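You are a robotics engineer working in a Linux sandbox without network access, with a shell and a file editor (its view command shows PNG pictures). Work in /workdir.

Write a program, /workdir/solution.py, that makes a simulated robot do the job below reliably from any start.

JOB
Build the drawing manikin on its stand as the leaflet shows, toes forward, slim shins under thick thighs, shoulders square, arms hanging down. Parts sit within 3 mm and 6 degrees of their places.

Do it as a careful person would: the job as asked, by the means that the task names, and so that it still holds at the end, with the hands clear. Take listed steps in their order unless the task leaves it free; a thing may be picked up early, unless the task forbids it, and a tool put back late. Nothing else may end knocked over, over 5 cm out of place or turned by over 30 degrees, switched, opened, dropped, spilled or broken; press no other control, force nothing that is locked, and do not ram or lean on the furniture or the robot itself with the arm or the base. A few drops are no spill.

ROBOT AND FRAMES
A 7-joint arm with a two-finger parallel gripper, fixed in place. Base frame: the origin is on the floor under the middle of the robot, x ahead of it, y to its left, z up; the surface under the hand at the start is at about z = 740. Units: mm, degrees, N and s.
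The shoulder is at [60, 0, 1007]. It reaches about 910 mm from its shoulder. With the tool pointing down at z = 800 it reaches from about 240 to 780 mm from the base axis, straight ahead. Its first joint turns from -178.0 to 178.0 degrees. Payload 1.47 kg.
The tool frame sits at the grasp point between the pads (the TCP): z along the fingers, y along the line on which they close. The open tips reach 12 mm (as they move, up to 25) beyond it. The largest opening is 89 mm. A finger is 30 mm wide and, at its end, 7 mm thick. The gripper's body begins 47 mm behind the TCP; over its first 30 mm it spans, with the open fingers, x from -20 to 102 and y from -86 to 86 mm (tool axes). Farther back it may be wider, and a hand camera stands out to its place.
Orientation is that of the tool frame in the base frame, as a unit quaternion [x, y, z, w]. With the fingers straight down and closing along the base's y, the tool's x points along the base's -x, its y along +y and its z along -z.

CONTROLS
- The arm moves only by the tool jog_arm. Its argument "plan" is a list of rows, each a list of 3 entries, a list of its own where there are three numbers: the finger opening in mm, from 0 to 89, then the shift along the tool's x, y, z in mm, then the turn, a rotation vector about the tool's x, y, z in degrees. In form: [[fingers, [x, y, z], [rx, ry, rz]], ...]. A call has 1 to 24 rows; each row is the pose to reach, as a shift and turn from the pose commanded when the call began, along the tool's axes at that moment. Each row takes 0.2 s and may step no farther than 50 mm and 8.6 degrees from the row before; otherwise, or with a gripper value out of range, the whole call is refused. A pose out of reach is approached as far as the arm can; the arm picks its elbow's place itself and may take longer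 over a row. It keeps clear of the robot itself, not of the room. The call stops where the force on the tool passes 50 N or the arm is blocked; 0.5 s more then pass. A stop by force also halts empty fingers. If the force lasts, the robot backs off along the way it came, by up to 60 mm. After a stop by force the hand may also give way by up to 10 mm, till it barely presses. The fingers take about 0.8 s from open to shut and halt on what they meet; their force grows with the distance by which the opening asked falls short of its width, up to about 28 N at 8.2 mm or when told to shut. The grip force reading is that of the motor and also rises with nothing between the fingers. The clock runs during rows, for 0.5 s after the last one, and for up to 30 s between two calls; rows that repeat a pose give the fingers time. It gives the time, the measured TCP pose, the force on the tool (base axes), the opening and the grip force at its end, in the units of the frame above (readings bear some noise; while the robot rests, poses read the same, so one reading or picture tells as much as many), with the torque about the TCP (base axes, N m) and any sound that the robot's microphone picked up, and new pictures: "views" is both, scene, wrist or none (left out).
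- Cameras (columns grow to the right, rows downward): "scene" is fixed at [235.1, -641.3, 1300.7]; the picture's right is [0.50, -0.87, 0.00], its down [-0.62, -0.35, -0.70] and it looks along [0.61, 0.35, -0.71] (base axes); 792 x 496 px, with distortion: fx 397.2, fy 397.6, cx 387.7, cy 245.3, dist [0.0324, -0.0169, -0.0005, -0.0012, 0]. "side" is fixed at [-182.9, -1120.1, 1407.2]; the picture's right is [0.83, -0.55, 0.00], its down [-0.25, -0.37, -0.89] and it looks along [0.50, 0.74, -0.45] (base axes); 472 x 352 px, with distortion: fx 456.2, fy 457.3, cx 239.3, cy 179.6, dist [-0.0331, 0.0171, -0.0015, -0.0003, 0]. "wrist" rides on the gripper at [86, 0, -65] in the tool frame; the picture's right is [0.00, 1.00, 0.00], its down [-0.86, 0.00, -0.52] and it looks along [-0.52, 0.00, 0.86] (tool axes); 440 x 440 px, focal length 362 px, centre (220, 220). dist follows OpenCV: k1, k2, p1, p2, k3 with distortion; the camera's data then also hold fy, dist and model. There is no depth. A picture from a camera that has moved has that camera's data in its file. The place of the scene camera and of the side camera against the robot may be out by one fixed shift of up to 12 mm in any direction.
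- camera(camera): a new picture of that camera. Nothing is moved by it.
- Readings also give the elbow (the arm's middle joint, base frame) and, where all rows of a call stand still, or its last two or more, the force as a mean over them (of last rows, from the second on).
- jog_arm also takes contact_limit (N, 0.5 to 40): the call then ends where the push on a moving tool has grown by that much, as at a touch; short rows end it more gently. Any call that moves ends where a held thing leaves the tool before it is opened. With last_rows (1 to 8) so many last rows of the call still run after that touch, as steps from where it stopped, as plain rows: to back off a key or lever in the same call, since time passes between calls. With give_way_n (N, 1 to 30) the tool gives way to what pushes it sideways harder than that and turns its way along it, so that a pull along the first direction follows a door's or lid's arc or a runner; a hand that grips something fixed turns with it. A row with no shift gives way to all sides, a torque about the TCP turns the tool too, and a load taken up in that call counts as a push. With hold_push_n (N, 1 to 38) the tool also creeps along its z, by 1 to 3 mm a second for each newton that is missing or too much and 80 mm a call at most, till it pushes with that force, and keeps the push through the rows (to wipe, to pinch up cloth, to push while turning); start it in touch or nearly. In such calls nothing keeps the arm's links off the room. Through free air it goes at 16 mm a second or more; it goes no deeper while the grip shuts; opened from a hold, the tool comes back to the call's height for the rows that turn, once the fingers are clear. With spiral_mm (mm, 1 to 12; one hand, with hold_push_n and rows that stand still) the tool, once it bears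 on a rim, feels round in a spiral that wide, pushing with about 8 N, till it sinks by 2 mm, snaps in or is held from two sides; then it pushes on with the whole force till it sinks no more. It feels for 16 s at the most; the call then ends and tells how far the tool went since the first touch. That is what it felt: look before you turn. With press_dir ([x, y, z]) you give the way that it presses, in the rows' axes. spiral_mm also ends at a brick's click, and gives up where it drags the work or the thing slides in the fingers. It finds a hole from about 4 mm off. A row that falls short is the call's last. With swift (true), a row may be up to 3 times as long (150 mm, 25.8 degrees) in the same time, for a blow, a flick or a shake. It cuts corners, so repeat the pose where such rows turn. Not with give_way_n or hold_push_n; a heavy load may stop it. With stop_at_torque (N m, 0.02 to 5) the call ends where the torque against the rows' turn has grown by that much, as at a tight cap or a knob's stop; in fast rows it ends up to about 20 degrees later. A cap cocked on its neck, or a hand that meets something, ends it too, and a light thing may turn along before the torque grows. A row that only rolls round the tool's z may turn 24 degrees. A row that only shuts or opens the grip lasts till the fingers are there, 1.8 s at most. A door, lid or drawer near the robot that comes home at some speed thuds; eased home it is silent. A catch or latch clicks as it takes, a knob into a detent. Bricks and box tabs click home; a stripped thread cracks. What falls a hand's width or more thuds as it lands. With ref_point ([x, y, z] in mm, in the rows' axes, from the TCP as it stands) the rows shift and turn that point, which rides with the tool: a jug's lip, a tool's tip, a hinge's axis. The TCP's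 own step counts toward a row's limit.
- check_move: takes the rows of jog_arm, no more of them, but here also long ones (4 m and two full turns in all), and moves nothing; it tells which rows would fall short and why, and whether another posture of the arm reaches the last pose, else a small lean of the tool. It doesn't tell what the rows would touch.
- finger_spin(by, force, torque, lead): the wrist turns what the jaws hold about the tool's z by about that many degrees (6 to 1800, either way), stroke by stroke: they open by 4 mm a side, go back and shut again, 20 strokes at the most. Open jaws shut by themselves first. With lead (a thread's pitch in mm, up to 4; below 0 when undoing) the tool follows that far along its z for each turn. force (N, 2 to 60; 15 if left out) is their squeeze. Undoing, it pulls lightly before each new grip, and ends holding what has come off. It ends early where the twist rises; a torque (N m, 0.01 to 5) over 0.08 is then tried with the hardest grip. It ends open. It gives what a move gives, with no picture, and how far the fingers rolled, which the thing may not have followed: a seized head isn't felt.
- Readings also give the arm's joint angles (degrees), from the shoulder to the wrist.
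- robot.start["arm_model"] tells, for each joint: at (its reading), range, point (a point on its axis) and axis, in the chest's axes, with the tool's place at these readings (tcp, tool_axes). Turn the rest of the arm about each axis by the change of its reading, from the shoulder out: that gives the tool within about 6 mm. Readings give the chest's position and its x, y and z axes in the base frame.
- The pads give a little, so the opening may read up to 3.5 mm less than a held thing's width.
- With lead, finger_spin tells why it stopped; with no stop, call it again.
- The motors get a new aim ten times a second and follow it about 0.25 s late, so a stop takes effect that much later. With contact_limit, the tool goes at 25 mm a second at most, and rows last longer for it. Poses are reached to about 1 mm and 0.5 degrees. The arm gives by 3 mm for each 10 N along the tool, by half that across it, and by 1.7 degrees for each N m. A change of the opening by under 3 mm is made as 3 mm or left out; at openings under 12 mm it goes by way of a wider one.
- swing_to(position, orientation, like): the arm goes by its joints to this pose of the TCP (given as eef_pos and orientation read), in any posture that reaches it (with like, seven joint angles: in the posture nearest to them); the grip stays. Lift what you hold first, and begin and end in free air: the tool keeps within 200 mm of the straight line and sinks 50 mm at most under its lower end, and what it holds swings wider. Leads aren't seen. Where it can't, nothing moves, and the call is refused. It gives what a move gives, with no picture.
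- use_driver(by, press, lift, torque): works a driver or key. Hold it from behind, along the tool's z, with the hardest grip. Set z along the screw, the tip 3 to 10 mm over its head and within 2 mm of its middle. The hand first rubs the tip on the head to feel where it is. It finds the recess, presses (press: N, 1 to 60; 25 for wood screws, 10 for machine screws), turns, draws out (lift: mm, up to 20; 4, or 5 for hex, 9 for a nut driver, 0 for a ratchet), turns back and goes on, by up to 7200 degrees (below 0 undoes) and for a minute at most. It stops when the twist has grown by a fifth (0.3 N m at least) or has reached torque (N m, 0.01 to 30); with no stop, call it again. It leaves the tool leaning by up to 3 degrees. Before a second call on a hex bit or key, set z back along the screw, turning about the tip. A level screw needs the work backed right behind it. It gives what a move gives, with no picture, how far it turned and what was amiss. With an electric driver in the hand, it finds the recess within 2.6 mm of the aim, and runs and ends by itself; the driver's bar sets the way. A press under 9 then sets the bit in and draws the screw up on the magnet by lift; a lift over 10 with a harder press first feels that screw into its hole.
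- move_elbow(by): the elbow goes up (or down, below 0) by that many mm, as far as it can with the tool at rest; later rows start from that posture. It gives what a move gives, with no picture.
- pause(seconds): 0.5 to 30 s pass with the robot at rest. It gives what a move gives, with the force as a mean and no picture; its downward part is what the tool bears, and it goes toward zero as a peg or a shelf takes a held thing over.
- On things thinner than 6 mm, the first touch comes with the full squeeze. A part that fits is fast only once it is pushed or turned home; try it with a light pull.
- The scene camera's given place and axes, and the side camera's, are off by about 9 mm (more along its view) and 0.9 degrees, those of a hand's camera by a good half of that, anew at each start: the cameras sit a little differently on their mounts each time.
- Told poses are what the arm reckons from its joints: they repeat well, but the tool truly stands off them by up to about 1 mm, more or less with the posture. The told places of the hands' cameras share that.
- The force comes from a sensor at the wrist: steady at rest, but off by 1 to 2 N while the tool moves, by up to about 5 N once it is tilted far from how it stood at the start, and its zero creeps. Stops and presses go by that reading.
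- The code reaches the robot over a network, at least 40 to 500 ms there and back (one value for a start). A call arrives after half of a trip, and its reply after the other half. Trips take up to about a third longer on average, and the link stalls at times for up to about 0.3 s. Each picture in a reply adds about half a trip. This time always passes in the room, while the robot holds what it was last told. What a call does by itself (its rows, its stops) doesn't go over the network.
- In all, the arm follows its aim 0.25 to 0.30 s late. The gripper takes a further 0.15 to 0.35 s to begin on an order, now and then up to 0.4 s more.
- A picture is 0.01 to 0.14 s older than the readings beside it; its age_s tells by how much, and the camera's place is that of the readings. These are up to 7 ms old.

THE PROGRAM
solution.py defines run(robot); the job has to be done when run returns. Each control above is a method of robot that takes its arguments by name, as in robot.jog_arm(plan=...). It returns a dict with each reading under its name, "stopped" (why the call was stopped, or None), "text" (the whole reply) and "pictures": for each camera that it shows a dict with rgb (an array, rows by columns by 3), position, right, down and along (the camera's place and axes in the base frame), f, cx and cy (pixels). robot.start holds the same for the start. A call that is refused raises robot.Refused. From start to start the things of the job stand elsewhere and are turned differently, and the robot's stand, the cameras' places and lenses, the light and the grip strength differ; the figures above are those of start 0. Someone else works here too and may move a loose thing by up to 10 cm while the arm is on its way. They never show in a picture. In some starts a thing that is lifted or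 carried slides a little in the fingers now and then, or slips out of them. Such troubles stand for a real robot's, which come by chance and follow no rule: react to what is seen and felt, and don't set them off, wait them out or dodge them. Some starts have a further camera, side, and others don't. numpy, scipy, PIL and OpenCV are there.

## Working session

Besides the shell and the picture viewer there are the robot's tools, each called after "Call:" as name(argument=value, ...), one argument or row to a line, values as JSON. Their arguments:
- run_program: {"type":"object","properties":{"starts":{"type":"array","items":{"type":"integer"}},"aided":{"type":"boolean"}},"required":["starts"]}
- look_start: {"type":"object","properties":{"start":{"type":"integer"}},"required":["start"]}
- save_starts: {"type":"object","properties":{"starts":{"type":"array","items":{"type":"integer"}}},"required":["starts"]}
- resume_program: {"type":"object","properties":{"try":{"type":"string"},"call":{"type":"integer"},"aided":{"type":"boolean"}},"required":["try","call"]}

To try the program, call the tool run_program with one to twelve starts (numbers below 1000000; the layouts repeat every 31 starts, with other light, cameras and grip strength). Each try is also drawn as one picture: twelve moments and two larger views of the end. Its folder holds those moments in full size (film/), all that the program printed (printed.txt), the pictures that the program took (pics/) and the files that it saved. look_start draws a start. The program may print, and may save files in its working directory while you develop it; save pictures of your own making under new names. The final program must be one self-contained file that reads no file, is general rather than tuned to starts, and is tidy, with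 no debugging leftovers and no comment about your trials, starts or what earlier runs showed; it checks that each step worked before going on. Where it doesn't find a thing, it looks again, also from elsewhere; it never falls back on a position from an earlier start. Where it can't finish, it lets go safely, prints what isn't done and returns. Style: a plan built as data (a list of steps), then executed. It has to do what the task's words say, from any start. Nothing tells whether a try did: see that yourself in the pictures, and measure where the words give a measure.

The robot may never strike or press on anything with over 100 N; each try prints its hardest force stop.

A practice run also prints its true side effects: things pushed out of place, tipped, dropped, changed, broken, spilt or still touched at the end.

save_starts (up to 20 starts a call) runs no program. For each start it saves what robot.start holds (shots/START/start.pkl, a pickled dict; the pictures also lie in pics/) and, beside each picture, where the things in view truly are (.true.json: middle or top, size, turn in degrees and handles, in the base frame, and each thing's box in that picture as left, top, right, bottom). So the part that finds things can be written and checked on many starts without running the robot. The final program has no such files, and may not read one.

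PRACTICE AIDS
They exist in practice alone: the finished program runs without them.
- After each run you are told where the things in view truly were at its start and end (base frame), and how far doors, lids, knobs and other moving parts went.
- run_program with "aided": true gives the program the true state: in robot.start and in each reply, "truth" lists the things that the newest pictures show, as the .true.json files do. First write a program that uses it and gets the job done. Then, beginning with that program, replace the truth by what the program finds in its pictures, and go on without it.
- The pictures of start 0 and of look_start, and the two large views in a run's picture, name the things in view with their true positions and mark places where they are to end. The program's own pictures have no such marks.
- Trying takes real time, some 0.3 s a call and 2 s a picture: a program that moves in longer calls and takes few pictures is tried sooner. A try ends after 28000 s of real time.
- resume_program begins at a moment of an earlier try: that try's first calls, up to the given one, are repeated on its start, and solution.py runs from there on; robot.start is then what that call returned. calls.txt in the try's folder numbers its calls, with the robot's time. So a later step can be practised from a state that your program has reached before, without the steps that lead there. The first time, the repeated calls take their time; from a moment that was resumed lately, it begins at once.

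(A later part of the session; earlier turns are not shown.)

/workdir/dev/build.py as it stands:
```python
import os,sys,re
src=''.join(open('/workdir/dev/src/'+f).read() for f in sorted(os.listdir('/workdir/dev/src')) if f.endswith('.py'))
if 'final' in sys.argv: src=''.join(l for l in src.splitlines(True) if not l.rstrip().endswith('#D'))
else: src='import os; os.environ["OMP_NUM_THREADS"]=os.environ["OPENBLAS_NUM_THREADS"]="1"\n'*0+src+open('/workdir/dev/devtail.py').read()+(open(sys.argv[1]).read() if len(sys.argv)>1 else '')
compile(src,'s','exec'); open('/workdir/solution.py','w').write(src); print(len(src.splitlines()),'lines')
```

```bash
cd /workdir/runs; awk '/STEP hips/{f=1} f' 049_start146/notes.txt | grep -vE "plain|filled|final" | cut -c1-170 | head -40; echo; awk '/STEP right foot/{f=1} f' 049_start150/notes.txt | grep -vE "plain|filled|final" | cut -c1-170 | head -32; echo;  awk '/STEP right arm/{f=1} f' 049_start150/notes.txt | grep -vE "plain|filled|final" | cut -c1-170 | head -22
```

```text
 805  53 STEP hips
 815  54 take hips 19.32 0 [   0.     -0.     26.89 -180.      0.      0.  ] [ 0.34 -0.3   0.  ] 1.00 233.00
 827  54 width 39.30 [-0.79  0.52  0.01]
 848  55 load hips [ 0.  0.  0. -0.  0.  0.] 0.91 0.80 183.00
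 855  56 load hips [ 0.  0. -0. -0.  0.  0.] 0.98 0.55 195.00
 861  57 load hips [-0.11 -0.05  0.1   0.06  0.03 -0.12] 0.96 0.63 154.00
 861  57 sight 3 ((left thigh [0.29 0.2  0.06 0.11 0.12 0.44] 1.00 207.00) (right thigh [ 0.31  0.31 -0.35 -0.19  0.13 -1.48] 0.99 200.00))
 861  57 TROUBLE the hips sits badly in the fingers
 861  57 STEP free hand
 869  58 load hips [-0.13 -0.05  0.1   0.06  0.04 -0.12] 0.96 0.63 154.00
 905  58 STEP overview
1025  72 stock [ 5.52  0.51  1.45 -0.27  0.41  0.35] [390.16 306.89 749.  ] [ 305.8   219.12  749.      0.      0.   -139.62] () (stand left foot right foot left shin rig
1025  72 STEP stand
1025  72 STEP upright
1025  72 STEP hips
1070  73 take hips 19.00 0 [   0.     -0.     26.89 -180.      0.      0.  ] [-0.12 -0.33  0.  ] 1.00 231.00
1081  73 width 39.50 [-0.    0.05 -0.5 ]
1088  73 TROUBLE the hips slipped in the fingers
1088  73 STEP free hand
1090  73 STEP overview
1215  87 stock [ 5.52  0.51  1.45 -0.27  0.41  0.35] [390.16 306.89 749.  ] [ 305.66  219.28  749.      0.      0.   -140.06] () (stand left foot right foot left shin rig
1215  87 STEP stand
1215  87 STEP upright
1215  87 STEP hips
1258  88 take hips 19.12 0 [   0.     -0.     26.89 -180.      0.      0.  ] [ 0.23 -0.06  0.  ] 1.00 222.00
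1271  88 width 39.30 [-0.29 -0.24  0.21]
1275  88 TROUBLE the hips slipped in the fingers
1275  88 STEP free hand
1283  88 STEP overview
1405 102 stock [ 5.52  0.51  1.45 -0.27  0.41  0.35] [390.16 306.89 749.  ] [ 305.73  219.44  749.      0.      0.   -139.98] () (stand left foot right foot left shin rig
1405 102 STEP stand
1405 102 STEP upright
1405 102 STEP hips
1448 103 take hips 18.84 0 [ -0.     0.    26.89   0.   180.     0.  ] [ 0.05 -0.21  0.  ] 1.00 228.00
1460 103 width 39.30 [ 0.3  -0.26  0.5 ]
1469 103 TROUBLE the hips slipped in the fingers
1469 103 STEP free hand
1472 103 STEP overview
1581 117 stock [ 5.52  0.51  1.45 -0.27  0.41  0.35] [390.16 306.89 749.  ] [ 305.83  219.25  749.      0.      0.   -140.22] () (stand left foot right foot left shin rig
1581 117 STEP stand

 383  24 STEP right foot
 397  25 take foot 79.19 35 [  -0.     -0.     27.99 -127.28  127.28    0.  ] [0.31 0.23 0.  ] 1.00 92.00
 404  25 width 20.40 [ 0.11 -0.16 -0.28]
 421  26 load foot [ 0.28 -0.13  0.05 -0.22  0.4   0.24] 0.84 0.66 64.00
 425  27 load foot [ 0.28 -0.15  0.03 -0.16  0.14 -0.19] 0.86 0.66 56.00
 429  28 load foot [ 0.53 -0.15 -0.17 -0.15  0.35  0.45] 0.83 0.66 59.00
 429  28 sight 3 ((stand [ 0.  0. -0. -0. -0. -0.] 0.94 923.00))
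 429  28 pins [ 0. -0. 30.] 0.00
 439  28 peck [0. 0.] [ 0.43  0.79 -0.04]
 447  28 peck [0. 0.] [-0.57  0.18 -0.9 ]
 454  28 peck [1.5 0. ] [ 2.36 -0.61  0.6 ]
 462  28 peck [-1.5  0. ] [-1.68  0.19 -0.5 ]
 469  28 peck [0.75 1.3 ] [0.67 1.57 0.4 ]
 477  28 peck [-0.75 -1.3 ] [-0.96 -0.68 -1.  ]
 485  28 peck [-0.75  1.3 ] [-1.09  0.03 -0.8 ]
 492  28 peck [ 0.75 -1.3 ] [ 1.01 -1.08  0.5 ]
 502  29 load foot [ 0. -0.  0. -0.  0. -0.] 0.84 0.66 67.00
 507  30 load foot [-0.04  0.02  0.01  0.03 -0.09 -0.57] 0.89 0.66 60.00
 511  31 load foot [ 0.23 -0.   -0.18  0.07  0.15  0.11] 0.82 0.66 59.00
 512  31 sight 3 ((stand [ 0.  0.  0.  0.  0. -0.] 0.96 949.00))
 512  31 pins [ 0. -0. 30.] 0.00
 521  31 peck [0. 0.] [0.34 0.85 0.43]
 529  31 peck [0. 0.] [-0.09  0.02 -0.7 ]
 536  31 peck [1.5 0. ] [ 2.22 -0.02  0.1 ]
 545  31 peck [-1.5  0. ] [-1.49  0.17 -1.2 ]
 552  31 peck [0.75 1.3 ] [-0.18  1.14 -0.3 ]
 561  31 peck [-0.75 -1.3 ] [-0.41 -1.05 -1.3 ]
 569  31 peck [-0.75  1.3 ] [-0.89  1.01 -0.5 ]
 577  31 peck [ 0.75 -1.3 ] [ 0.5  -1.04 -0.2 ]
 585  31 peck [2.9 0. ] [ 3.11 -0.11  0.  ]
 593  31 peck [-2.9  0. ] [-2.23 -0.26 -1.  ]
 601  31 peck [2.35 1.7 ] [ 1.59  1.66 -0.3 ]

2434 117 STEP right arm
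2446 118 take arm 104.51 36.25 [  0.   -23.24  73.   -69.28 -69.28 -69.28] [ 0.51 -0.62  0.11] 1.00 161.00
2456 118 width 16.50 [ 0.32  0.39 -0.19]
2478 119 load arm [ -0.72  -3.05   0.94 -30.72  -2.97  -0.9 ] 1.00 0.12 182.00
2499 120 load arm [ -0.71  -3.05   0.93 -30.64  -2.98  -0.9 ] 1.00 0.10 181.00
2521 121 load arm [ -0.72  -3.02   0.89 -30.47  -2.94  -0.9 ] 1.00 0.06 181.00
2522 121 sight 3 ((chest [-1.2  -0.26 -0.14 -0.6   0.02  1.68] 0.95 153.00))
2522 121 TROUBLE the arm sits badly in the fingers
2522 121 STEP free hand
2542 122 load arm [ -0.72  -3.02   0.88 -30.47  -2.93  -0.89] 1.00 0.06 181.00
2578 122 STEP overview
2688 136 stock [ 0.68  5.03  3.55 -0.09 -0.18 -0.48] [437.5   -9.98 749.  ] [ 417.93  -20.15  749.      0.     -0.   -175.67] () (stand left foot right foot left shin rig
2688 136 STEP stand
2688 136 STEP upright
2688 136 STEP right arm
2752 137 take arm 46.66 7.50 [  5.56 -20.76  73.   -58.11 -75.73 -58.11] [ 0.05  0.04 -0.02] 1.00 182.00
2770 137 width 16.80 [-0.63  0.22 -0.41]
2801 138 load arm [-0.16  0.14  0.46  2.59 -0.31 -0.05] 1.00 0.11 196.00
2813 139 load arm [-0.1   0.13  0.38  2.48 -0.24 -0.05] 1.00 0.28 206.00
2813 139 sight 2 ((chest [-1.51  0.59 -0.16 -1.23  0.16  1.73] 0.99 119.00))
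2813 139 mouth 0.48 [19.08 -0.17  0.08]
2823 139 before [ 5.56 -0.52 -0.05]
```

```bash
cd /workdir/dev; python build.py final; wc -l ../solution.py; awk 'length>100' ../solution.py | wc -l; grep -n "note(\|#D\|pickle\|truth\|open(" ../solution.py | head; diff final_048.py ../solution.py; python -m pyflakes ../solution.py
```

```text
2084 lines
2084 ../solution.py
0
1478,1479c1478,1481
<     def in_place(self, thing):
<         return np.less(self.misfit(thing), (2.5, 5.5)).all()
---
>     def amiss(self, allowed):
>         """The names of the mounted parts that are turned, or off by more than allowed."""
>         return [name for name, thing in self.parts.items()
>                 if np.greater(self.misfit(thing), (allowed, 5.5)).any()]
2055c2057
<         for _ in range(5):
---
>         for allowed in (2, 2, 2.3, 2.5, 2.5, 2.5):
2059c2061
<             amiss = [name for name, thing in scout.parts.items() if not scout.in_place(thing)]
---
>             amiss = scout.amiss(allowed)
python3.13: No module named pyflakes
```

Call:
run_program(
  starts=[152,153,154,155,156,157,158,159,160,161,162,163],
  aided=false,
)

```text
start 152: the program ran to its end; ended at 908 s after 536 calls; force stops 0; side effects: none; picture: runs/050_start152/film.png
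truly, at the start (base frame, mm): manikin stand middle [408.0, 216.0, 774.0], turned 139.0 degrees; manikin foot middle [516.0, 291.0, 757.0], turned -84.0 degrees; manikin shin middle [46.0, 456.0, 791.0], turned -63.0 degrees; manikin thigh middle [292.0, 306.0, 795.0], turned -109.0 degrees; manikin foot middle [335.0, 527.0, 757.0], turned 103.0 degrees; manikin shin middle [427.0, 47.0, 791.0], turned 65.0 degrees; manikin thigh middle [502.0, 384.0, 795.0], turned -26.0 degrees; manikin hips middle [285.0, 630.0, 783.0], turned 35.0 degrees; manikin waist ball middle [323.0, 420.0, 759.0], turned 121.0 degrees; manikin chest middle [661.0, 237.0, 787.0], turned 99.0 degrees; manikin head middle [701.0, 137.0, 775.0], turned 53.0 degrees; manikin arm middle [94.0, 614.0, 757.0], turned 134.0 degrees; manikin arm middle [629.0, 56.0, 757.0], turned -46.0 degrees
truly, at the end (base frame, mm): manikin stand middle [409.0, 215.0, 774.0], turned -156.0 degrees; manikin foot middle [396.0, 196.0, 777.0], turned 24.0 degrees; manikin shin middle [427.0, 223.0, 827.0], turned -119.0 degrees; manikin thigh middle [427.0, 223.0, 901.0], turned -69.0 degrees; manikin foot middle [433.0, 212.0, 777.0], turned 25.0 degrees; manikin shin middle [391.0, 207.0, 827.0], turned 147.0 degrees; manikin thigh middle [391.0, 207.0, 901.0], turned 172.0 degrees; manikin hips middle [409.0, 215.0, 967.0], turned -155.0 degrees; manikin waist ball middle [409.0, 215.0, 977.0], turned 31.0 degrees; manikin chest middle [409.0, 215.0, 1025.0], turned -156.0 degrees; manikin head middle [409.0, 215.0, 1075.0], turned 126.0 degrees; manikin arm middle [380.0, 202.0, 975.0], turned -156.0 degrees; manikin arm middle [439.0, 229.0, 975.0], turned 24.0 degrees
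The manikin is built.

start 153: the program ran to its end; ended at 2512 s after 1173 calls; force stops 0; side effects: none; picture: runs/050_start153/film.png
truly, at the start (base frame, mm): manikin stand middle [362.0, 453.0, 774.0], turned -116.0 degrees; manikin foot middle [357.0, 168.0, 754.0], turned -28.0 degrees; manikin shin middle [235.0, 572.0, 791.0], turned 133.0 degrees; manikin thigh middle [408.0, 574.0, 795.0], turned -28.0 degrees; manikin foot middle [400.0, 215.0, 757.0], turned 82.0 degrees; manikin shin middle [439.0, 124.0, 791.0], turned -176.0 degrees; manikin thigh middle [621.0, 145.0, 795.0], turned 25.0 degrees; manikin hips middle [313.0, 598.0, 783.0], turned -123.0 degrees; manikin waist ball middle [218.0, 341.0, 759.0], turned 125.0 degrees; manikin chest middle [505.0, 53.0, 787.0], turned -35.0 degrees; manikin head middle [598.0, 259.0, 775.0], turned -46.0 degrees; manikin arm middle [164.0, 602.0, 757.0], turned 136.0 degrees; manikin arm middle [716.0, 61.0, 757.0], turned -44.0 degrees; manikin work board middle [439.0, 331.0, 750.0], turned -44.0 degrees
truly, at the end (base frame, mm): manikin stand middle [364.0, 451.0, 774.0], turned -96.0 degrees; manikin foot middle [354.0, 472.0, 777.0], turned -96.0 degrees; manikin shin middle [366.0, 471.0, 827.0], turned 26.0 degrees; manikin thigh middle [362.0, 431.0, 901.0], turned -120.0 degrees; manikin foot middle [350.0, 432.0, 777.0], turned -96.0 degrees; manikin shin middle [362.0, 431.0, 827.0], turned -51.0 degrees; manikin thigh middle [558.0, 503.0, 754.0], turned 33.0 degrees; manikin hips middle [313.0, 598.0, 783.0], turned -123.0 degrees; manikin waist ball middle [218.0, 341.0, 759.0], turned 125.0 degrees; manikin chest middle [505.0, 53.0, 787.0], turned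 -35.0 degrees; manikin head middle [598.0, 259.0, 775.0], turned -46.0 degrees; manikin arm middle [164.0, 602.0, 757.0], turned 136.0 degrees; manikin arm middle [716.0, 61.0, 757.0], turned -44.0 degrees
left thigh: the thigh slipped in the fingers
right thigh: no thigh is to be seen
right thigh: no thigh is to be seen
right thigh: no thigh is to be seen
right thigh: no thigh is to be seen
right thigh: no thigh is to be seen
right thigh: no thigh is to be seen
right thigh: no thigh is to be seen
right thigh: no thigh is to be seen
Not done: right thigh, hips, waist ball, chest, head, left arm, right arm

start 154: the program ran to its end; ended at 1045 s after 538 calls; force stops 0; side effects: none; picture: runs/050_start154/film.png
truly, at the start (base frame, mm): manikin stand middle [380.0, 401.0, 774.0], turned 55.0 degrees; manikin foot middle [256.0, 676.0, 757.0], turned 2.0 degrees; manikin shin middle [309.0, 273.0, 791.0], turned 180.0 degrees; manikin thigh middle [369.0, 589.0, 795.0], turned 162.0 degrees; manikin foot middle [361.0, 232.0, 757.0], turned -32.0 degrees; manikin shin middle [718.0, -48.0, 750.0], turned -142.0 degrees; manikin thigh middle [600.0, 257.0, 795.0], turned -27.0 degrees; manikin hips middle [450.0, 501.0, 783.0], turned 32.0 degrees; manikin waist ball middle [273.0, 477.0, 759.0], turned 121.0 degrees; manikin chest middle [551.0, 312.0, 787.0], turned -41.0 degrees; manikin head middle [514.0, 241.0, 775.0], turned -178.0 degrees; manikin arm middle [154.0, 615.0, 757.0], turned 133.0 degrees; manikin arm middle [684.0, 52.0, 757.0], turned -47.0 degrees; manikin work board middle [418.0, 332.0, 750.0], turned -47.0 degrees; manikin leaflet middle [663.0, 515.0, 873.0], turned -48.0 degrees
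truly, at the end (base frame, mm): manikin stand middle [379.0, 401.0, 774.0], turned 29.0 degrees; manikin foot middle [402.0, 400.0, 777.0], turned 30.0 degrees; manikin shin middle [396.0, 411.0, 827.0], turned 123.0 degrees; manikin thigh middle [361.0, 392.0, 901.0], turned -14.0 degrees; manikin foot middle [367.0, 381.0, 777.0], turned 30.0 degrees; manikin shin middle [361.0, 391.0, 827.0], turned -76.0 degrees; manikin thigh middle [396.0, 411.0, 901.0], turned -99.0 degrees; manikin hips middle [379.0, 401.0, 967.0], turned -151.0 degrees; manikin waist ball middle [379.0, 402.0, 977.0], turned 100.0 degrees; manikin chest middle [378.0, 401.0, 1025.0], turned -151.0 degrees; manikin head middle [379.0, 402.0, 1075.0], turned -170.0 degrees; manikin arm middle [351.0, 386.0, 975.0], turned -151.0 degrees; manikin arm middle [407.0, 417.0, 975.0], turned 29.0 degrees; manikin work board middle [418.0, 332.0, 750.0], turned -47.0 degrees; manikin leaflet middle [663.0, 515.0, 873.0], turned -48.0 degrees
The manikin is built.

start 155: the program ran to its end; ended at 1112 s after 701 calls; force stops 0; side effects: none; picture: runs/050_start155/film.png
truly, at the start (base frame, mm): manikin stand middle [458.0, -176.0, 774.0], turned 94.0 degrees; manikin foot middle [310.0, 126.0, 757.0], turned -130.0 degrees; manikin shin middle [404.0, 42.0, 791.0], turned 139.0 degrees; manikin thigh middle [295.0, 29.0, 795.0], turned -84.0 degrees; manikin foot middle [404.0, -459.0, 757.0], turned 100.0 degrees; manikin shin middle [330.0, -166.0, 791.0], turned 21.0 degrees; manikin thigh middle [584.0, -65.0, 795.0], turned -3.0 degrees; manikin hips middle [454.0, 19.0, 783.0], turned -85.0 degrees; manikin waist ball middle [442.0, 213.0, 759.0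], turned 168.0 degrees; manikin chest middle [540.0, -409.0, 787.0], turned 141.0 degrees; manikin head middle [578.0, -288.0, 775.0], turned -145.0 degrees; manikin arm middle [434.0, 264.0, 757.0], turned 91.0 degrees; manikin arm middle [452.0, -509.0, 757.0], turned -89.0 degrees; manikin work board middle [441.0, -123.0, 750.0], turned -89.0 degrees
truly, at the end (base frame, mm): manikin stand middle [458.0, -176.0, 774.0], turned 149.0 degrees; manikin foot middle [435.0, -176.0, 777.0], turned -31.0 degrees; manikin shin middle [441.0, -166.0, 827.0], turned 122.0 degrees; manikin thigh middle [441.0, -165.0, 901.0], turned 18.0 degrees; manikin foot middle [470.0, -196.0, 777.0], turned -31.0 degrees; manikin shin middle [476.0, -186.0, 827.0], turned -45.0 degrees; manikin thigh middle [476.0, -186.0, 901.0], turned 96.0 degrees; manikin hips middle [459.0, -176.0, 967.0], turned -30.0 degrees; manikin waist ball middle [459.0, -176.0, 977.0], turned 107.0 degrees; manikin chest middle [459.0, -176.0, 1025.0], turned 150.0 degrees; manikin head middle [458.0, -176.0, 1075.0], turned -157.0 degrees; manikin arm middle [431.0, -160.0, 975.0], turned 151.0 degrees; manikin arm middle [486.0, -192.0, 975.0], turned -28.0 degrees; manikin work board middle [441.0, -123.0, 750.0], turned -89.0 degrees
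left foot: the foot sits badly in the fingers
left foot: the foot slipped in the fingers
The manikin is built.

start 156: the program ran to its end; ended at 1678 s after 998 calls; force stops 0; side effects: none; picture: runs/050_start156/film.png
truly, at the start (base frame, mm): manikin stand middle [648.0, 267.0, 774.0], turned 32.0 degrees; manikin foot middle [443.0, 605.0, 757.0], turned 155.0 degrees; manikin shin middle [459.0, 201.0, 791.0], turned 133.0 degrees; manikin thigh middle [240.0, 401.0, 795.0], turned 72.0 degrees; manikin foot middle [479.0, 267.0, 757.0], turned 51.0 degrees; manikin shin middle [493.0, 150.0, 791.0], turned 106.0 degrees; manikin thigh middle [525.0, 197.0, 795.0], turned 16.0 degrees; manikin hips middle [349.0, 648.0, 783.0], turned 10.0 degrees; manikin waist ball middle [309.0, 316.0, 759.0], turned -11.0 degrees; manikin chest middle [626.0, 30.0, 787.0], turned -42.0 degrees; manikin head middle [647.0, -40.0, 775.0], turned 119.0 degrees; manikin arm middle [274.0, 550.0, 757.0], turned 134.0 degrees; manikin arm middle [814.0, -3.0, 757.0], turned -46.0 degrees; manikin work board middle [543.0, 273.0, 750.0], turned -46.0 degrees
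truly, at the end (base frame, mm): manikin stand middle [648.0, 265.0, 774.0], turned 67.0 degrees; manikin foot middle [630.0, 251.0, 777.0], turned -112.0 degrees; manikin shin middle [641.0, 247.0, 827.0], turned -112.0 degrees; manikin thigh middle [656.0, 284.0, 901.0], turned 94.0 degrees; manikin foot middle [645.0, 288.0, 777.0], turned -112.0 degrees; manikin shin middle [656.0, 284.0, 827.0], turned -61.0 degrees; manikin thigh middle [641.0, 247.0, 901.0], turned 100.0 degrees; manikin hips middle [648.0, 265.0, 967.0], turned -113.0 degrees; manikin waist ball middle [648.0, 265.0, 977.0], turned -122.0 degrees; manikin chest middle [649.0, 265.0, 1025.0], turned -114.0 degrees; manikin head middle [648.0, 265.0, 1075.0], turned 85.0 degrees; manikin arm middle [661.0, 294.0, 975.0], turned 67.0 degrees; manikin arm middle [636.0, 235.0, 975.0], turned -113.0 degrees; manikin work board middle [543.0, 273.0, 750.0], turned -46.0 degrees
left foot: the foot slipped in the fingers
left foot: the foot sits badly in the fingers
left thigh: the thigh slipped in the fingers
hips: the hips sits badly in the fingers
The manikin is built.

start 157: the program ran to its end; ended at 952 s after 497 calls; force stops 0; side effects: none; picture: runs/050_start157/film.png
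truly, at the start (base frame, mm): manikin stand middle [617.0, 105.0, 774.0], turned 154.0 degrees; manikin foot middle [337.0, 342.0, 757.0], turned -108.0 degrees; manikin shin middle [105.0, 463.0, 791.0], turned 30.0 degrees; manikin thigh middle [302.0, 272.0, 795.0], turned -9.0 degrees; manikin foot middle [394.0, 375.0, 757.0], turned -163.0 degrees; manikin shin middle [609.0, -48.0, 791.0], turned -102.0 degrees; manikin thigh middle [721.0, 172.0, 795.0], turned 86.0 degrees; manikin hips middle [178.0, 424.0, 783.0], turned -175.0 degrees; manikin waist ball middle [376.0, 445.0, 759.0], turned -115.0 degrees; manikin chest middle [632.0, 253.0, 787.0], turned -60.0 degrees; manikin head middle [412.0, 192.0, 775.0], turned -117.0 degrees; manikin arm middle [155.0, 547.0, 757.0], turned 135.0 degrees; manikin arm middle [699.0, -1.0, 757.0], turned -45.0 degrees; manikin work board middle [426.0, 272.0, 750.0], turned -45.0 degrees; manikin leaflet middle [698.0, 443.0, 873.0], turned -42.0 degrees
truly, at the end (base frame, mm): manikin stand middle [618.0, 105.0, 774.0], turned 155.0 degrees; manikin foot middle [595.0, 102.0, 777.0], turned -24.0 degrees; manikin shin middle [600.0, 113.0, 827.0], turned 79.0 degrees; manikin thigh middle [637.0, 97.0, 901.0], turned 156.0 degrees; manikin foot middle [631.0, 86.0, 777.0], turned -26.0 degrees; manikin shin middle [636.0, 97.0, 827.0], turned 43.0 degrees; manikin thigh middle [600.0, 113.0, 901.0], turned -23.0 degrees; manikin hips middle [619.0, 105.0, 967.0], turned 156.0 degrees; manikin waist ball middle [619.0, 105.0, 977.0], turned 50.0 degrees; manikin chest middle [619.0, 105.0, 1025.0], turned -23.0 degrees; manikin head middle [619.0, 104.0, 1075.0], turned 118.0 degrees; manikin arm middle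 [590.0, 118.0, 975.0], turned 157.0 degrees; manikin arm middle [648.0, 92.0, 975.0], turned -22.0 degrees
The manikin is built.

start 158: the program ran to its end; ended at 943 s after 630 calls; force stops 0; side effects: none; picture: runs/050_start158/film.png
truly, at the start (base frame, mm): manikin stand middle [526.0, 16.0, 774.0], turned 61.0 degrees; manikin foot middle [373.0, 85.0, 757.0], turned -110.0 degrees; manikin shin middle [457.0, -121.0, 791.0], turned 24.0 degrees; manikin thigh middle [333.0, 187.0, 795.0], turned 72.0 degrees; manikin foot middle [290.0, -225.0, 757.0], turned -178.0 degrees; manikin shin middle [536.0, -472.0, 791.0], turned 30.0 degrees; manikin thigh middle [471.0, -212.0, 795.0], turned -62.0 degrees; manikin hips middle [318.0, 261.0, 783.0], turned -140.0 degrees; manikin waist ball middle [537.0, 186.0, 759.0], turned -57.0 degrees; manikin chest middle [343.0, -137.0, 787.0], turned -128.0 degrees; manikin head middle [448.0, -298.0, 775.0], turned 47.0 degrees; manikin arm middle [453.0, 287.0, 757.0], turned 88.0 degrees; manikin arm middle [431.0, -486.0, 757.0], turned -92.0 degrees; manikin work board middle [441.0, -99.0, 750.0], turned -92.0 degrees; manikin leaflet middle [750.0, -124.0, 873.0], turned -93.0 degrees
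truly, at the end (base frame, mm): manikin stand middle [526.0, 15.0, 774.0], turned 20.0 degrees; manikin foot middle [541.0, 33.0, 777.0], turned -159.0 degrees; manikin shin middle [507.0, 8.0, 827.0], turned -84.0 degrees; manikin thigh middle [544.0, 22.0, 901.0], turned 148.0 degrees; manikin foot middle [503.0, 19.0, 777.0], turned -159.0 degrees; manikin shin middle [545.0, 22.0, 827.0], turned 32.0 degrees; manikin thigh middle [507.0, 9.0, 901.0], turned 90.0 degrees; manikin hips middle [525.0, 16.0, 967.0], turned -160.0 degrees; manikin waist ball middle [525.0, 15.0, 977.0], turned 88.0 degrees; manikin chest middle [525.0, 15.0, 1025.0], turned 20.0 degrees; manikin head middle [526.0, 15.0, 1075.0], turned 82.0 degrees; manikin arm middle [555.0, 26.0, 975.0], turned 20.0 degrees; manikin arm middle [495.0, 4.0, 975.0], turned -160.0 degrees; manikin leaflet middle [750.0, -124.0, 873.0], turned -93.0 degrees; manikin work board middle [441.0, -100.0, 750.0], turned -92.0 degrees
The manikin is built.

start 159: the program ran to its end; ended at 923 s after 578 calls; force stops 0; side effects: none; picture: runs/050_start159/film.png
truly, at the start (base frame, mm): manikin stand middle [311.0, 424.0, 774.0], turned 163.0 degrees; manikin foot middle [378.0, 201.0, 757.0], turned 22.0 degrees; manikin shin middle [326.0, 245.0, 791.0], turned -77.0 degrees; manikin thigh middle [466.0, 322.0, 795.0], turned 68.0 degrees; manikin foot middle [295.0, 176.0, 757.0], turned -15.0 degrees; manikin shin middle [566.0, 293.0, 791.0], turned 165.0 degrees; manikin thigh middle [451.0, 85.0, 795.0], turned -140.0 degrees; manikin hips middle [65.0, 431.0, 783.0], turned 81.0 degrees; manikin waist ball middle [107.0, 530.0, 759.0], turned -97.0 degrees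; manikin chest middle [479.0, 237.0, 787.0], turned 124.0 degrees; manikin head middle [682.0, 1.0, 754.0], turned -89.0 degrees; manikin arm middle [81.0, 614.0, 757.0], turned 135.0 degrees; manikin arm middle [628.0, 67.0, 757.0], turned -45.0 degrees; manikin work board middle [354.0, 339.0, 750.0], turned -45.0 degrees
truly, at the end (base frame, mm): manikin stand middle [310.0, 424.0, 774.0], turned -147.0 degrees; manikin foot middle [300.0, 404.0, 777.0], turned 33.0 degrees; manikin shin middle [327.0, 435.0, 827.0], turned 46.0 degrees; manikin thigh middle [294.0, 413.0, 901.0], turned -168.0 degrees; manikin foot middle [333.0, 425.0, 777.0], turned 33.0 degrees; manikin shin middle [293.0, 413.0, 827.0], turned 94.0 degrees; manikin thigh middle [327.0, 435.0, 901.0], turned -162.0 degrees; manikin hips middle [311.0, 424.0, 967.0], turned 33.0 degrees; manikin waist ball middle [311.0, 424.0, 977.0], turned 150.0 degrees; manikin chest middle [311.0, 424.0, 1025.0], turned -147.0 degrees; manikin head middle [311.0, 424.0, 1075.0], turned -56.0 degrees; manikin arm middle [284.0, 407.0, 975.0], turned -147.0 degrees; manikin arm middle [337.0, 442.0, 975.0], turned 33.0 degrees; manikin leaflet middle [574.0, 578.0, 873.0], turned -38.0 degrees; manikin work board middle [354.0, 339.0, 750.0], turned -45.0 degrees
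The manikin is built.

start 160: the program ran to its end; ended at 859 s after 565 calls; force stops 0; side effects: none; picture: runs/050_start160/film.png
truly, at the start (base frame, mm): manikin stand middle [373.0, 455.0, 774.0], turned 61.0 degrees; manikin foot middle [268.0, 328.0, 757.0], turned 26.0 degrees; manikin shin middle [141.0, 471.0, 791.0], turned -107.0 degrees; manikin thigh middle [444.0, 330.0, 795.0], turned 167.0 degrees; manikin foot middle [320.0, 356.0, 757.0], turned 48.0 degrees; manikin shin middle [603.0, 170.0, 791.0], turned 141.0 degrees; manikin thigh middle [518.0, 82.0, 795.0], turned 111.0 degrees; manikin hips middle [245.0, 689.0, 783.0], turned 133.0 degrees; manikin waist ball middle [29.0, 589.0, 759.0], turned 179.0 degrees; manikin chest middle [399.0, 250.0, 787.0], turned 101.0 degrees; manikin head middle [530.0, 353.0, 775.0], turned 135.0 degrees; manikin arm middle [102.0, 660.0, 757.0], turned 136.0 degrees; manikin arm middle [656.0, 121.0, 757.0], turned -44.0 degrees; manikin work board middle [378.0, 390.0, 750.0], turned -44.0 degrees
truly, at the end (base frame, mm): manikin stand middle [372.0, 455.0, 774.0], turned 27.0 degrees; manikin foot middle [395.0, 454.0, 777.0], turned 26.0 degrees; manikin shin middle [354.0, 446.0, 827.0], turned -106.0 degrees; manikin thigh middle [354.0, 447.0, 901.0], turned 147.0 degrees; manikin foot middle [360.0, 436.0, 777.0], turned 27.0 degrees; manikin shin middle [390.0, 464.0, 827.0], turned 120.0 degrees; manikin thigh middle [390.0, 465.0, 901.0], turned -125.0 degrees; manikin hips middle [373.0, 456.0, 967.0], turned 27.0 degrees; manikin waist ball middle [373.0, 456.0, 977.0], turned -49.0 degrees; manikin chest middle [372.0, 456.0, 1025.0], turned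 -153.0 degrees; manikin head middle [372.0, 456.0, 1075.0], turned -156.0 degrees; manikin arm middle [344.0, 441.0, 975.0], turned -153.0 degrees; manikin arm middle [401.0, 470.0, 975.0], turned 27.0 degrees; manikin leaflet middle [664.0, 540.0, 873.0], turned -50.0 degrees; manikin work board middle [378.0, 390.0, 750.0], turned -44.0 degrees
The manikin is built.

start 161: the program ran to its end; ended at 936 s after 566 calls; force stops 0; side effects: none; picture: runs/050_start161/film.png
truly, at the start (base frame, mm): manikin stand middle [391.0, 432.0, 774.0], turned 111.0 degrees; manikin foot middle [-62.0, 583.0, 757.0], turned 154.0 degrees; manikin shin middle [126.0, 702.0, 791.0], turned 94.0 degrees; manikin thigh middle [123.0, 553.0, 795.0], turned -122.0 degrees; manikin foot middle [486.0, 188.0, 757.0], turned 163.0 degrees; manikin shin middle [306.0, 238.0, 791.0], turned 129.0 degrees; manikin thigh middle [343.0, 302.0, 795.0], turned 23.0 degrees; manikin hips middle [234.0, 450.0, 783.0], turned 22.0 degrees; manikin waist ball middle [254.0, 620.0, 759.0], turned -121.0 degrees; manikin chest middle [569.0, 281.0, 787.0], turned 84.0 degrees; manikin head middle [209.0, 299.0, 775.0], turned 31.0 degrees; manikin arm middle [9.0, 682.0, 757.0], turned 136.0 degrees; manikin arm middle [566.0, 145.0, 757.0], turned -44.0 degrees
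truly, at the end (base frame, mm): manikin stand middle [391.0, 432.0, 774.0], turned 80.0 degrees; manikin foot middle [376.0, 414.0, 777.0], turned -100.0 degrees; manikin shin middle [394.0, 452.0, 827.0], turned 92.0 degrees; manikin thigh middle [395.0, 452.0, 901.0], turned -88.0 degrees; manikin foot middle [383.0, 453.0, 777.0], turned -98.0 degrees; manikin shin middle [388.0, 412.0, 827.0], turned 134.0 degrees; manikin thigh middle [388.0, 412.0, 901.0], turned 171.0 degrees; manikin hips middle [391.0, 432.0, 967.0], turned -100.0 degrees; manikin waist ball middle [391.0, 432.0, 977.0], turned 93.0 degrees; manikin chest middle [391.0, 432.0, 1025.0], turned 79.0 degrees; manikin head middle [391.0, 432.0, 1075.0], turned 148.0 degrees; manikin arm middle [397.0, 463.0, 975.0], turned 80.0 degrees; manikin arm middle [385.0, 400.0, 975.0], turned -100.0 degrees; manikin work board middle [286.0, 412.0, 750.0], turned -44.0 degrees; manikin leaflet middle [518.0, 626.0, 873.0], turned -54.0 degrees
The manikin is built.

start 162: the program ran to its end; ended at 1510 s after 842 calls; force stops 0; side effects: none; picture: runs/050_start162/film.png
truly, at the start (base frame, mm): manikin stand middle [361.0, 265.0, 774.0], turned 139.0 degrees; manikin foot middle [9.0, 505.0, 757.0], turned 92.0 degrees; manikin shin middle [297.0, 195.0, 791.0], turned 5.0 degrees; manikin thigh middle [357.0, 465.0, 795.0], turned -144.0 degrees; manikin foot middle [446.0, 155.0, 757.0], turned 93.0 degrees; manikin shin middle [444.0, 50.0, 791.0], turned -112.0 degrees; manikin thigh middle [715.0, 198.0, 795.0], turned 48.0 degrees; manikin hips middle [134.0, 501.0, 783.0], turned -105.0 degrees; manikin waist ball middle [295.0, 391.0, 759.0], turned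 -156.0 degrees; manikin chest middle [539.0, 119.0, 787.0], turned 83.0 degrees; manikin head middle [750.0, 116.0, 775.0], turned -138.0 degrees; manikin arm middle [92.0, 588.0, 757.0], turned 137.0 degrees; manikin arm middle [653.0, 56.0, 757.0], turned -43.0 degrees; manikin work board middle [371.0, 321.0, 750.0], turned -43.0 degrees; manikin leaflet middle [647.0, 478.0, 873.0], turned -45.0 degrees
truly, at the end (base frame, mm): manikin stand middle [359.0, 265.0, 774.0], turned -146.0 degrees; manikin foot middle [382.0, 266.0, 777.0], turned 34.0 degrees; manikin shin middle [342.0, 253.0, 827.0], turned -26.0 degrees; manikin thigh middle [343.0, 253.0, 901.0], turned 5.0 degrees; manikin foot middle [349.0, 244.0, 777.0], turned 34.0 degrees; manikin shin middle [375.0, 276.0, 827.0], turned 49.0 degrees; manikin thigh middle [376.0, 276.0, 901.0], turned -26.0 degrees; manikin hips middle [360.0, 265.0, 967.0], turned -145.0 degrees; manikin waist ball middle [360.0, 265.0, 977.0], turned 71.0 degrees; manikin chest middle [360.0, 265.0, 1025.0], turned 34.0 degrees; manikin head middle [360.0, 264.0, 1075.0], turned -15.0 degrees; manikin arm middle [334.0, 247.0, 975.0], turned -147.0 degrees; manikin arm middle [386.0, 282.0, 975.0], turned 33.0 degrees; manikin leaflet middle [647.0, 478.0, 873.0], turned -45.0 degrees; manikin work board middle [371.0, 321.0, 750.0], turned -43.0 degrees
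right foot: the foot slipped in the fingers
left thigh: the thigh slipped in the fingers
chest: the chest slipped in the fingers
chest: the chest slipped in the fingers
The manikin is built.

start 163: the program ran to its end; ended at 1787 s after 1074 calls; force stops 0; side effects: none; picture: runs/050_start163/film.png
truly, at the start (base frame, mm): manikin stand middle [349.0, 384.0, 774.0], turned -168.0 degrees; manikin foot middle [147.0, 452.0, 757.0], turned 176.0 degrees; manikin shin middle [76.0, 432.0, 791.0], turned 15.0 degrees; manikin thigh middle [342.0, 563.0, 795.0], turned -2.0 degrees; manikin foot middle [730.0, 137.0, 757.0], turned 130.0 degrees; manikin shin middle [390.0, 59.0, 782.0], turned -141.0 degrees; manikin thigh middle [516.0, 303.0, 795.0], turned 128.0 degrees; manikin hips middle [226.0, 246.0, 783.0], turned 64.0 degrees; manikin waist ball middle [147.0, 539.0, 759.0], turned 135.0 degrees; manikin chest middle [375.0, 221.0, 787.0], turned 9.0 degrees; manikin head middle [452.0, 179.0, 775.0], turned 54.0 degrees; manikin arm middle [117.0, 579.0, 757.0], turned 135.0 degrees; manikin arm middle [663.0, 32.0, 757.0], turned -45.0 degrees; manikin work board middle [389.0, 304.0, 750.0], turned -45.0 degrees; manikin leaflet middle [654.0, 444.0, 873.0], turned -46.0 degrees
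truly, at the end (base frame, mm): manikin stand middle [349.0, 385.0, 774.0], turned -148.0 degrees; manikin foot middle [373.0, 385.0, 777.0], turned 32.0 degrees; manikin shin middle [76.0, 432.0, 791.0], turned 15.0 degrees; manikin thigh middle [342.0, 564.0, 795.0], turned -2.0 degrees; manikin foot middle [681.0, 266.0, 750.0], turned -20.0 degrees; manikin shin middle [390.0, 59.0, 782.0], turned -141.0 degrees; manikin thigh middle [516.0, 303.0, 795.0], turned 128.0 degrees; manikin hips middle [226.0, 246.0, 783.0], turned 64.0 degrees; manikin waist ball middle [147.0, 539.0, 759.0], turned 135.0 degrees; manikin chest middle [375.0, 221.0, 787.0], turned 9.0 degrees; manikin head middle [452.0, 179.0, 775.0], turned 54.0 degrees; manikin arm middle [119.0, 577.0, 755.0], turned 135.0 degrees; manikin arm middle [662.0, 33.0, 755.0], turned -45.0 degrees
left foot: the foot slipped in the fingers
left foot: the foot slipped in the fingers
right foot: no foot is to be seen
right foot: no foot is to be seen
right foot: no foot is to be seen
right foot: no foot is to be seen
right foot: no foot is to be seen
right foot: no foot is to be seen
right foot: no foot is to be seen
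right foot: no foot is to be seen
Not done: right foot, left shin, right shin, left thigh, right thigh, hips, waist ball, chest, head, left arm, right arm
```

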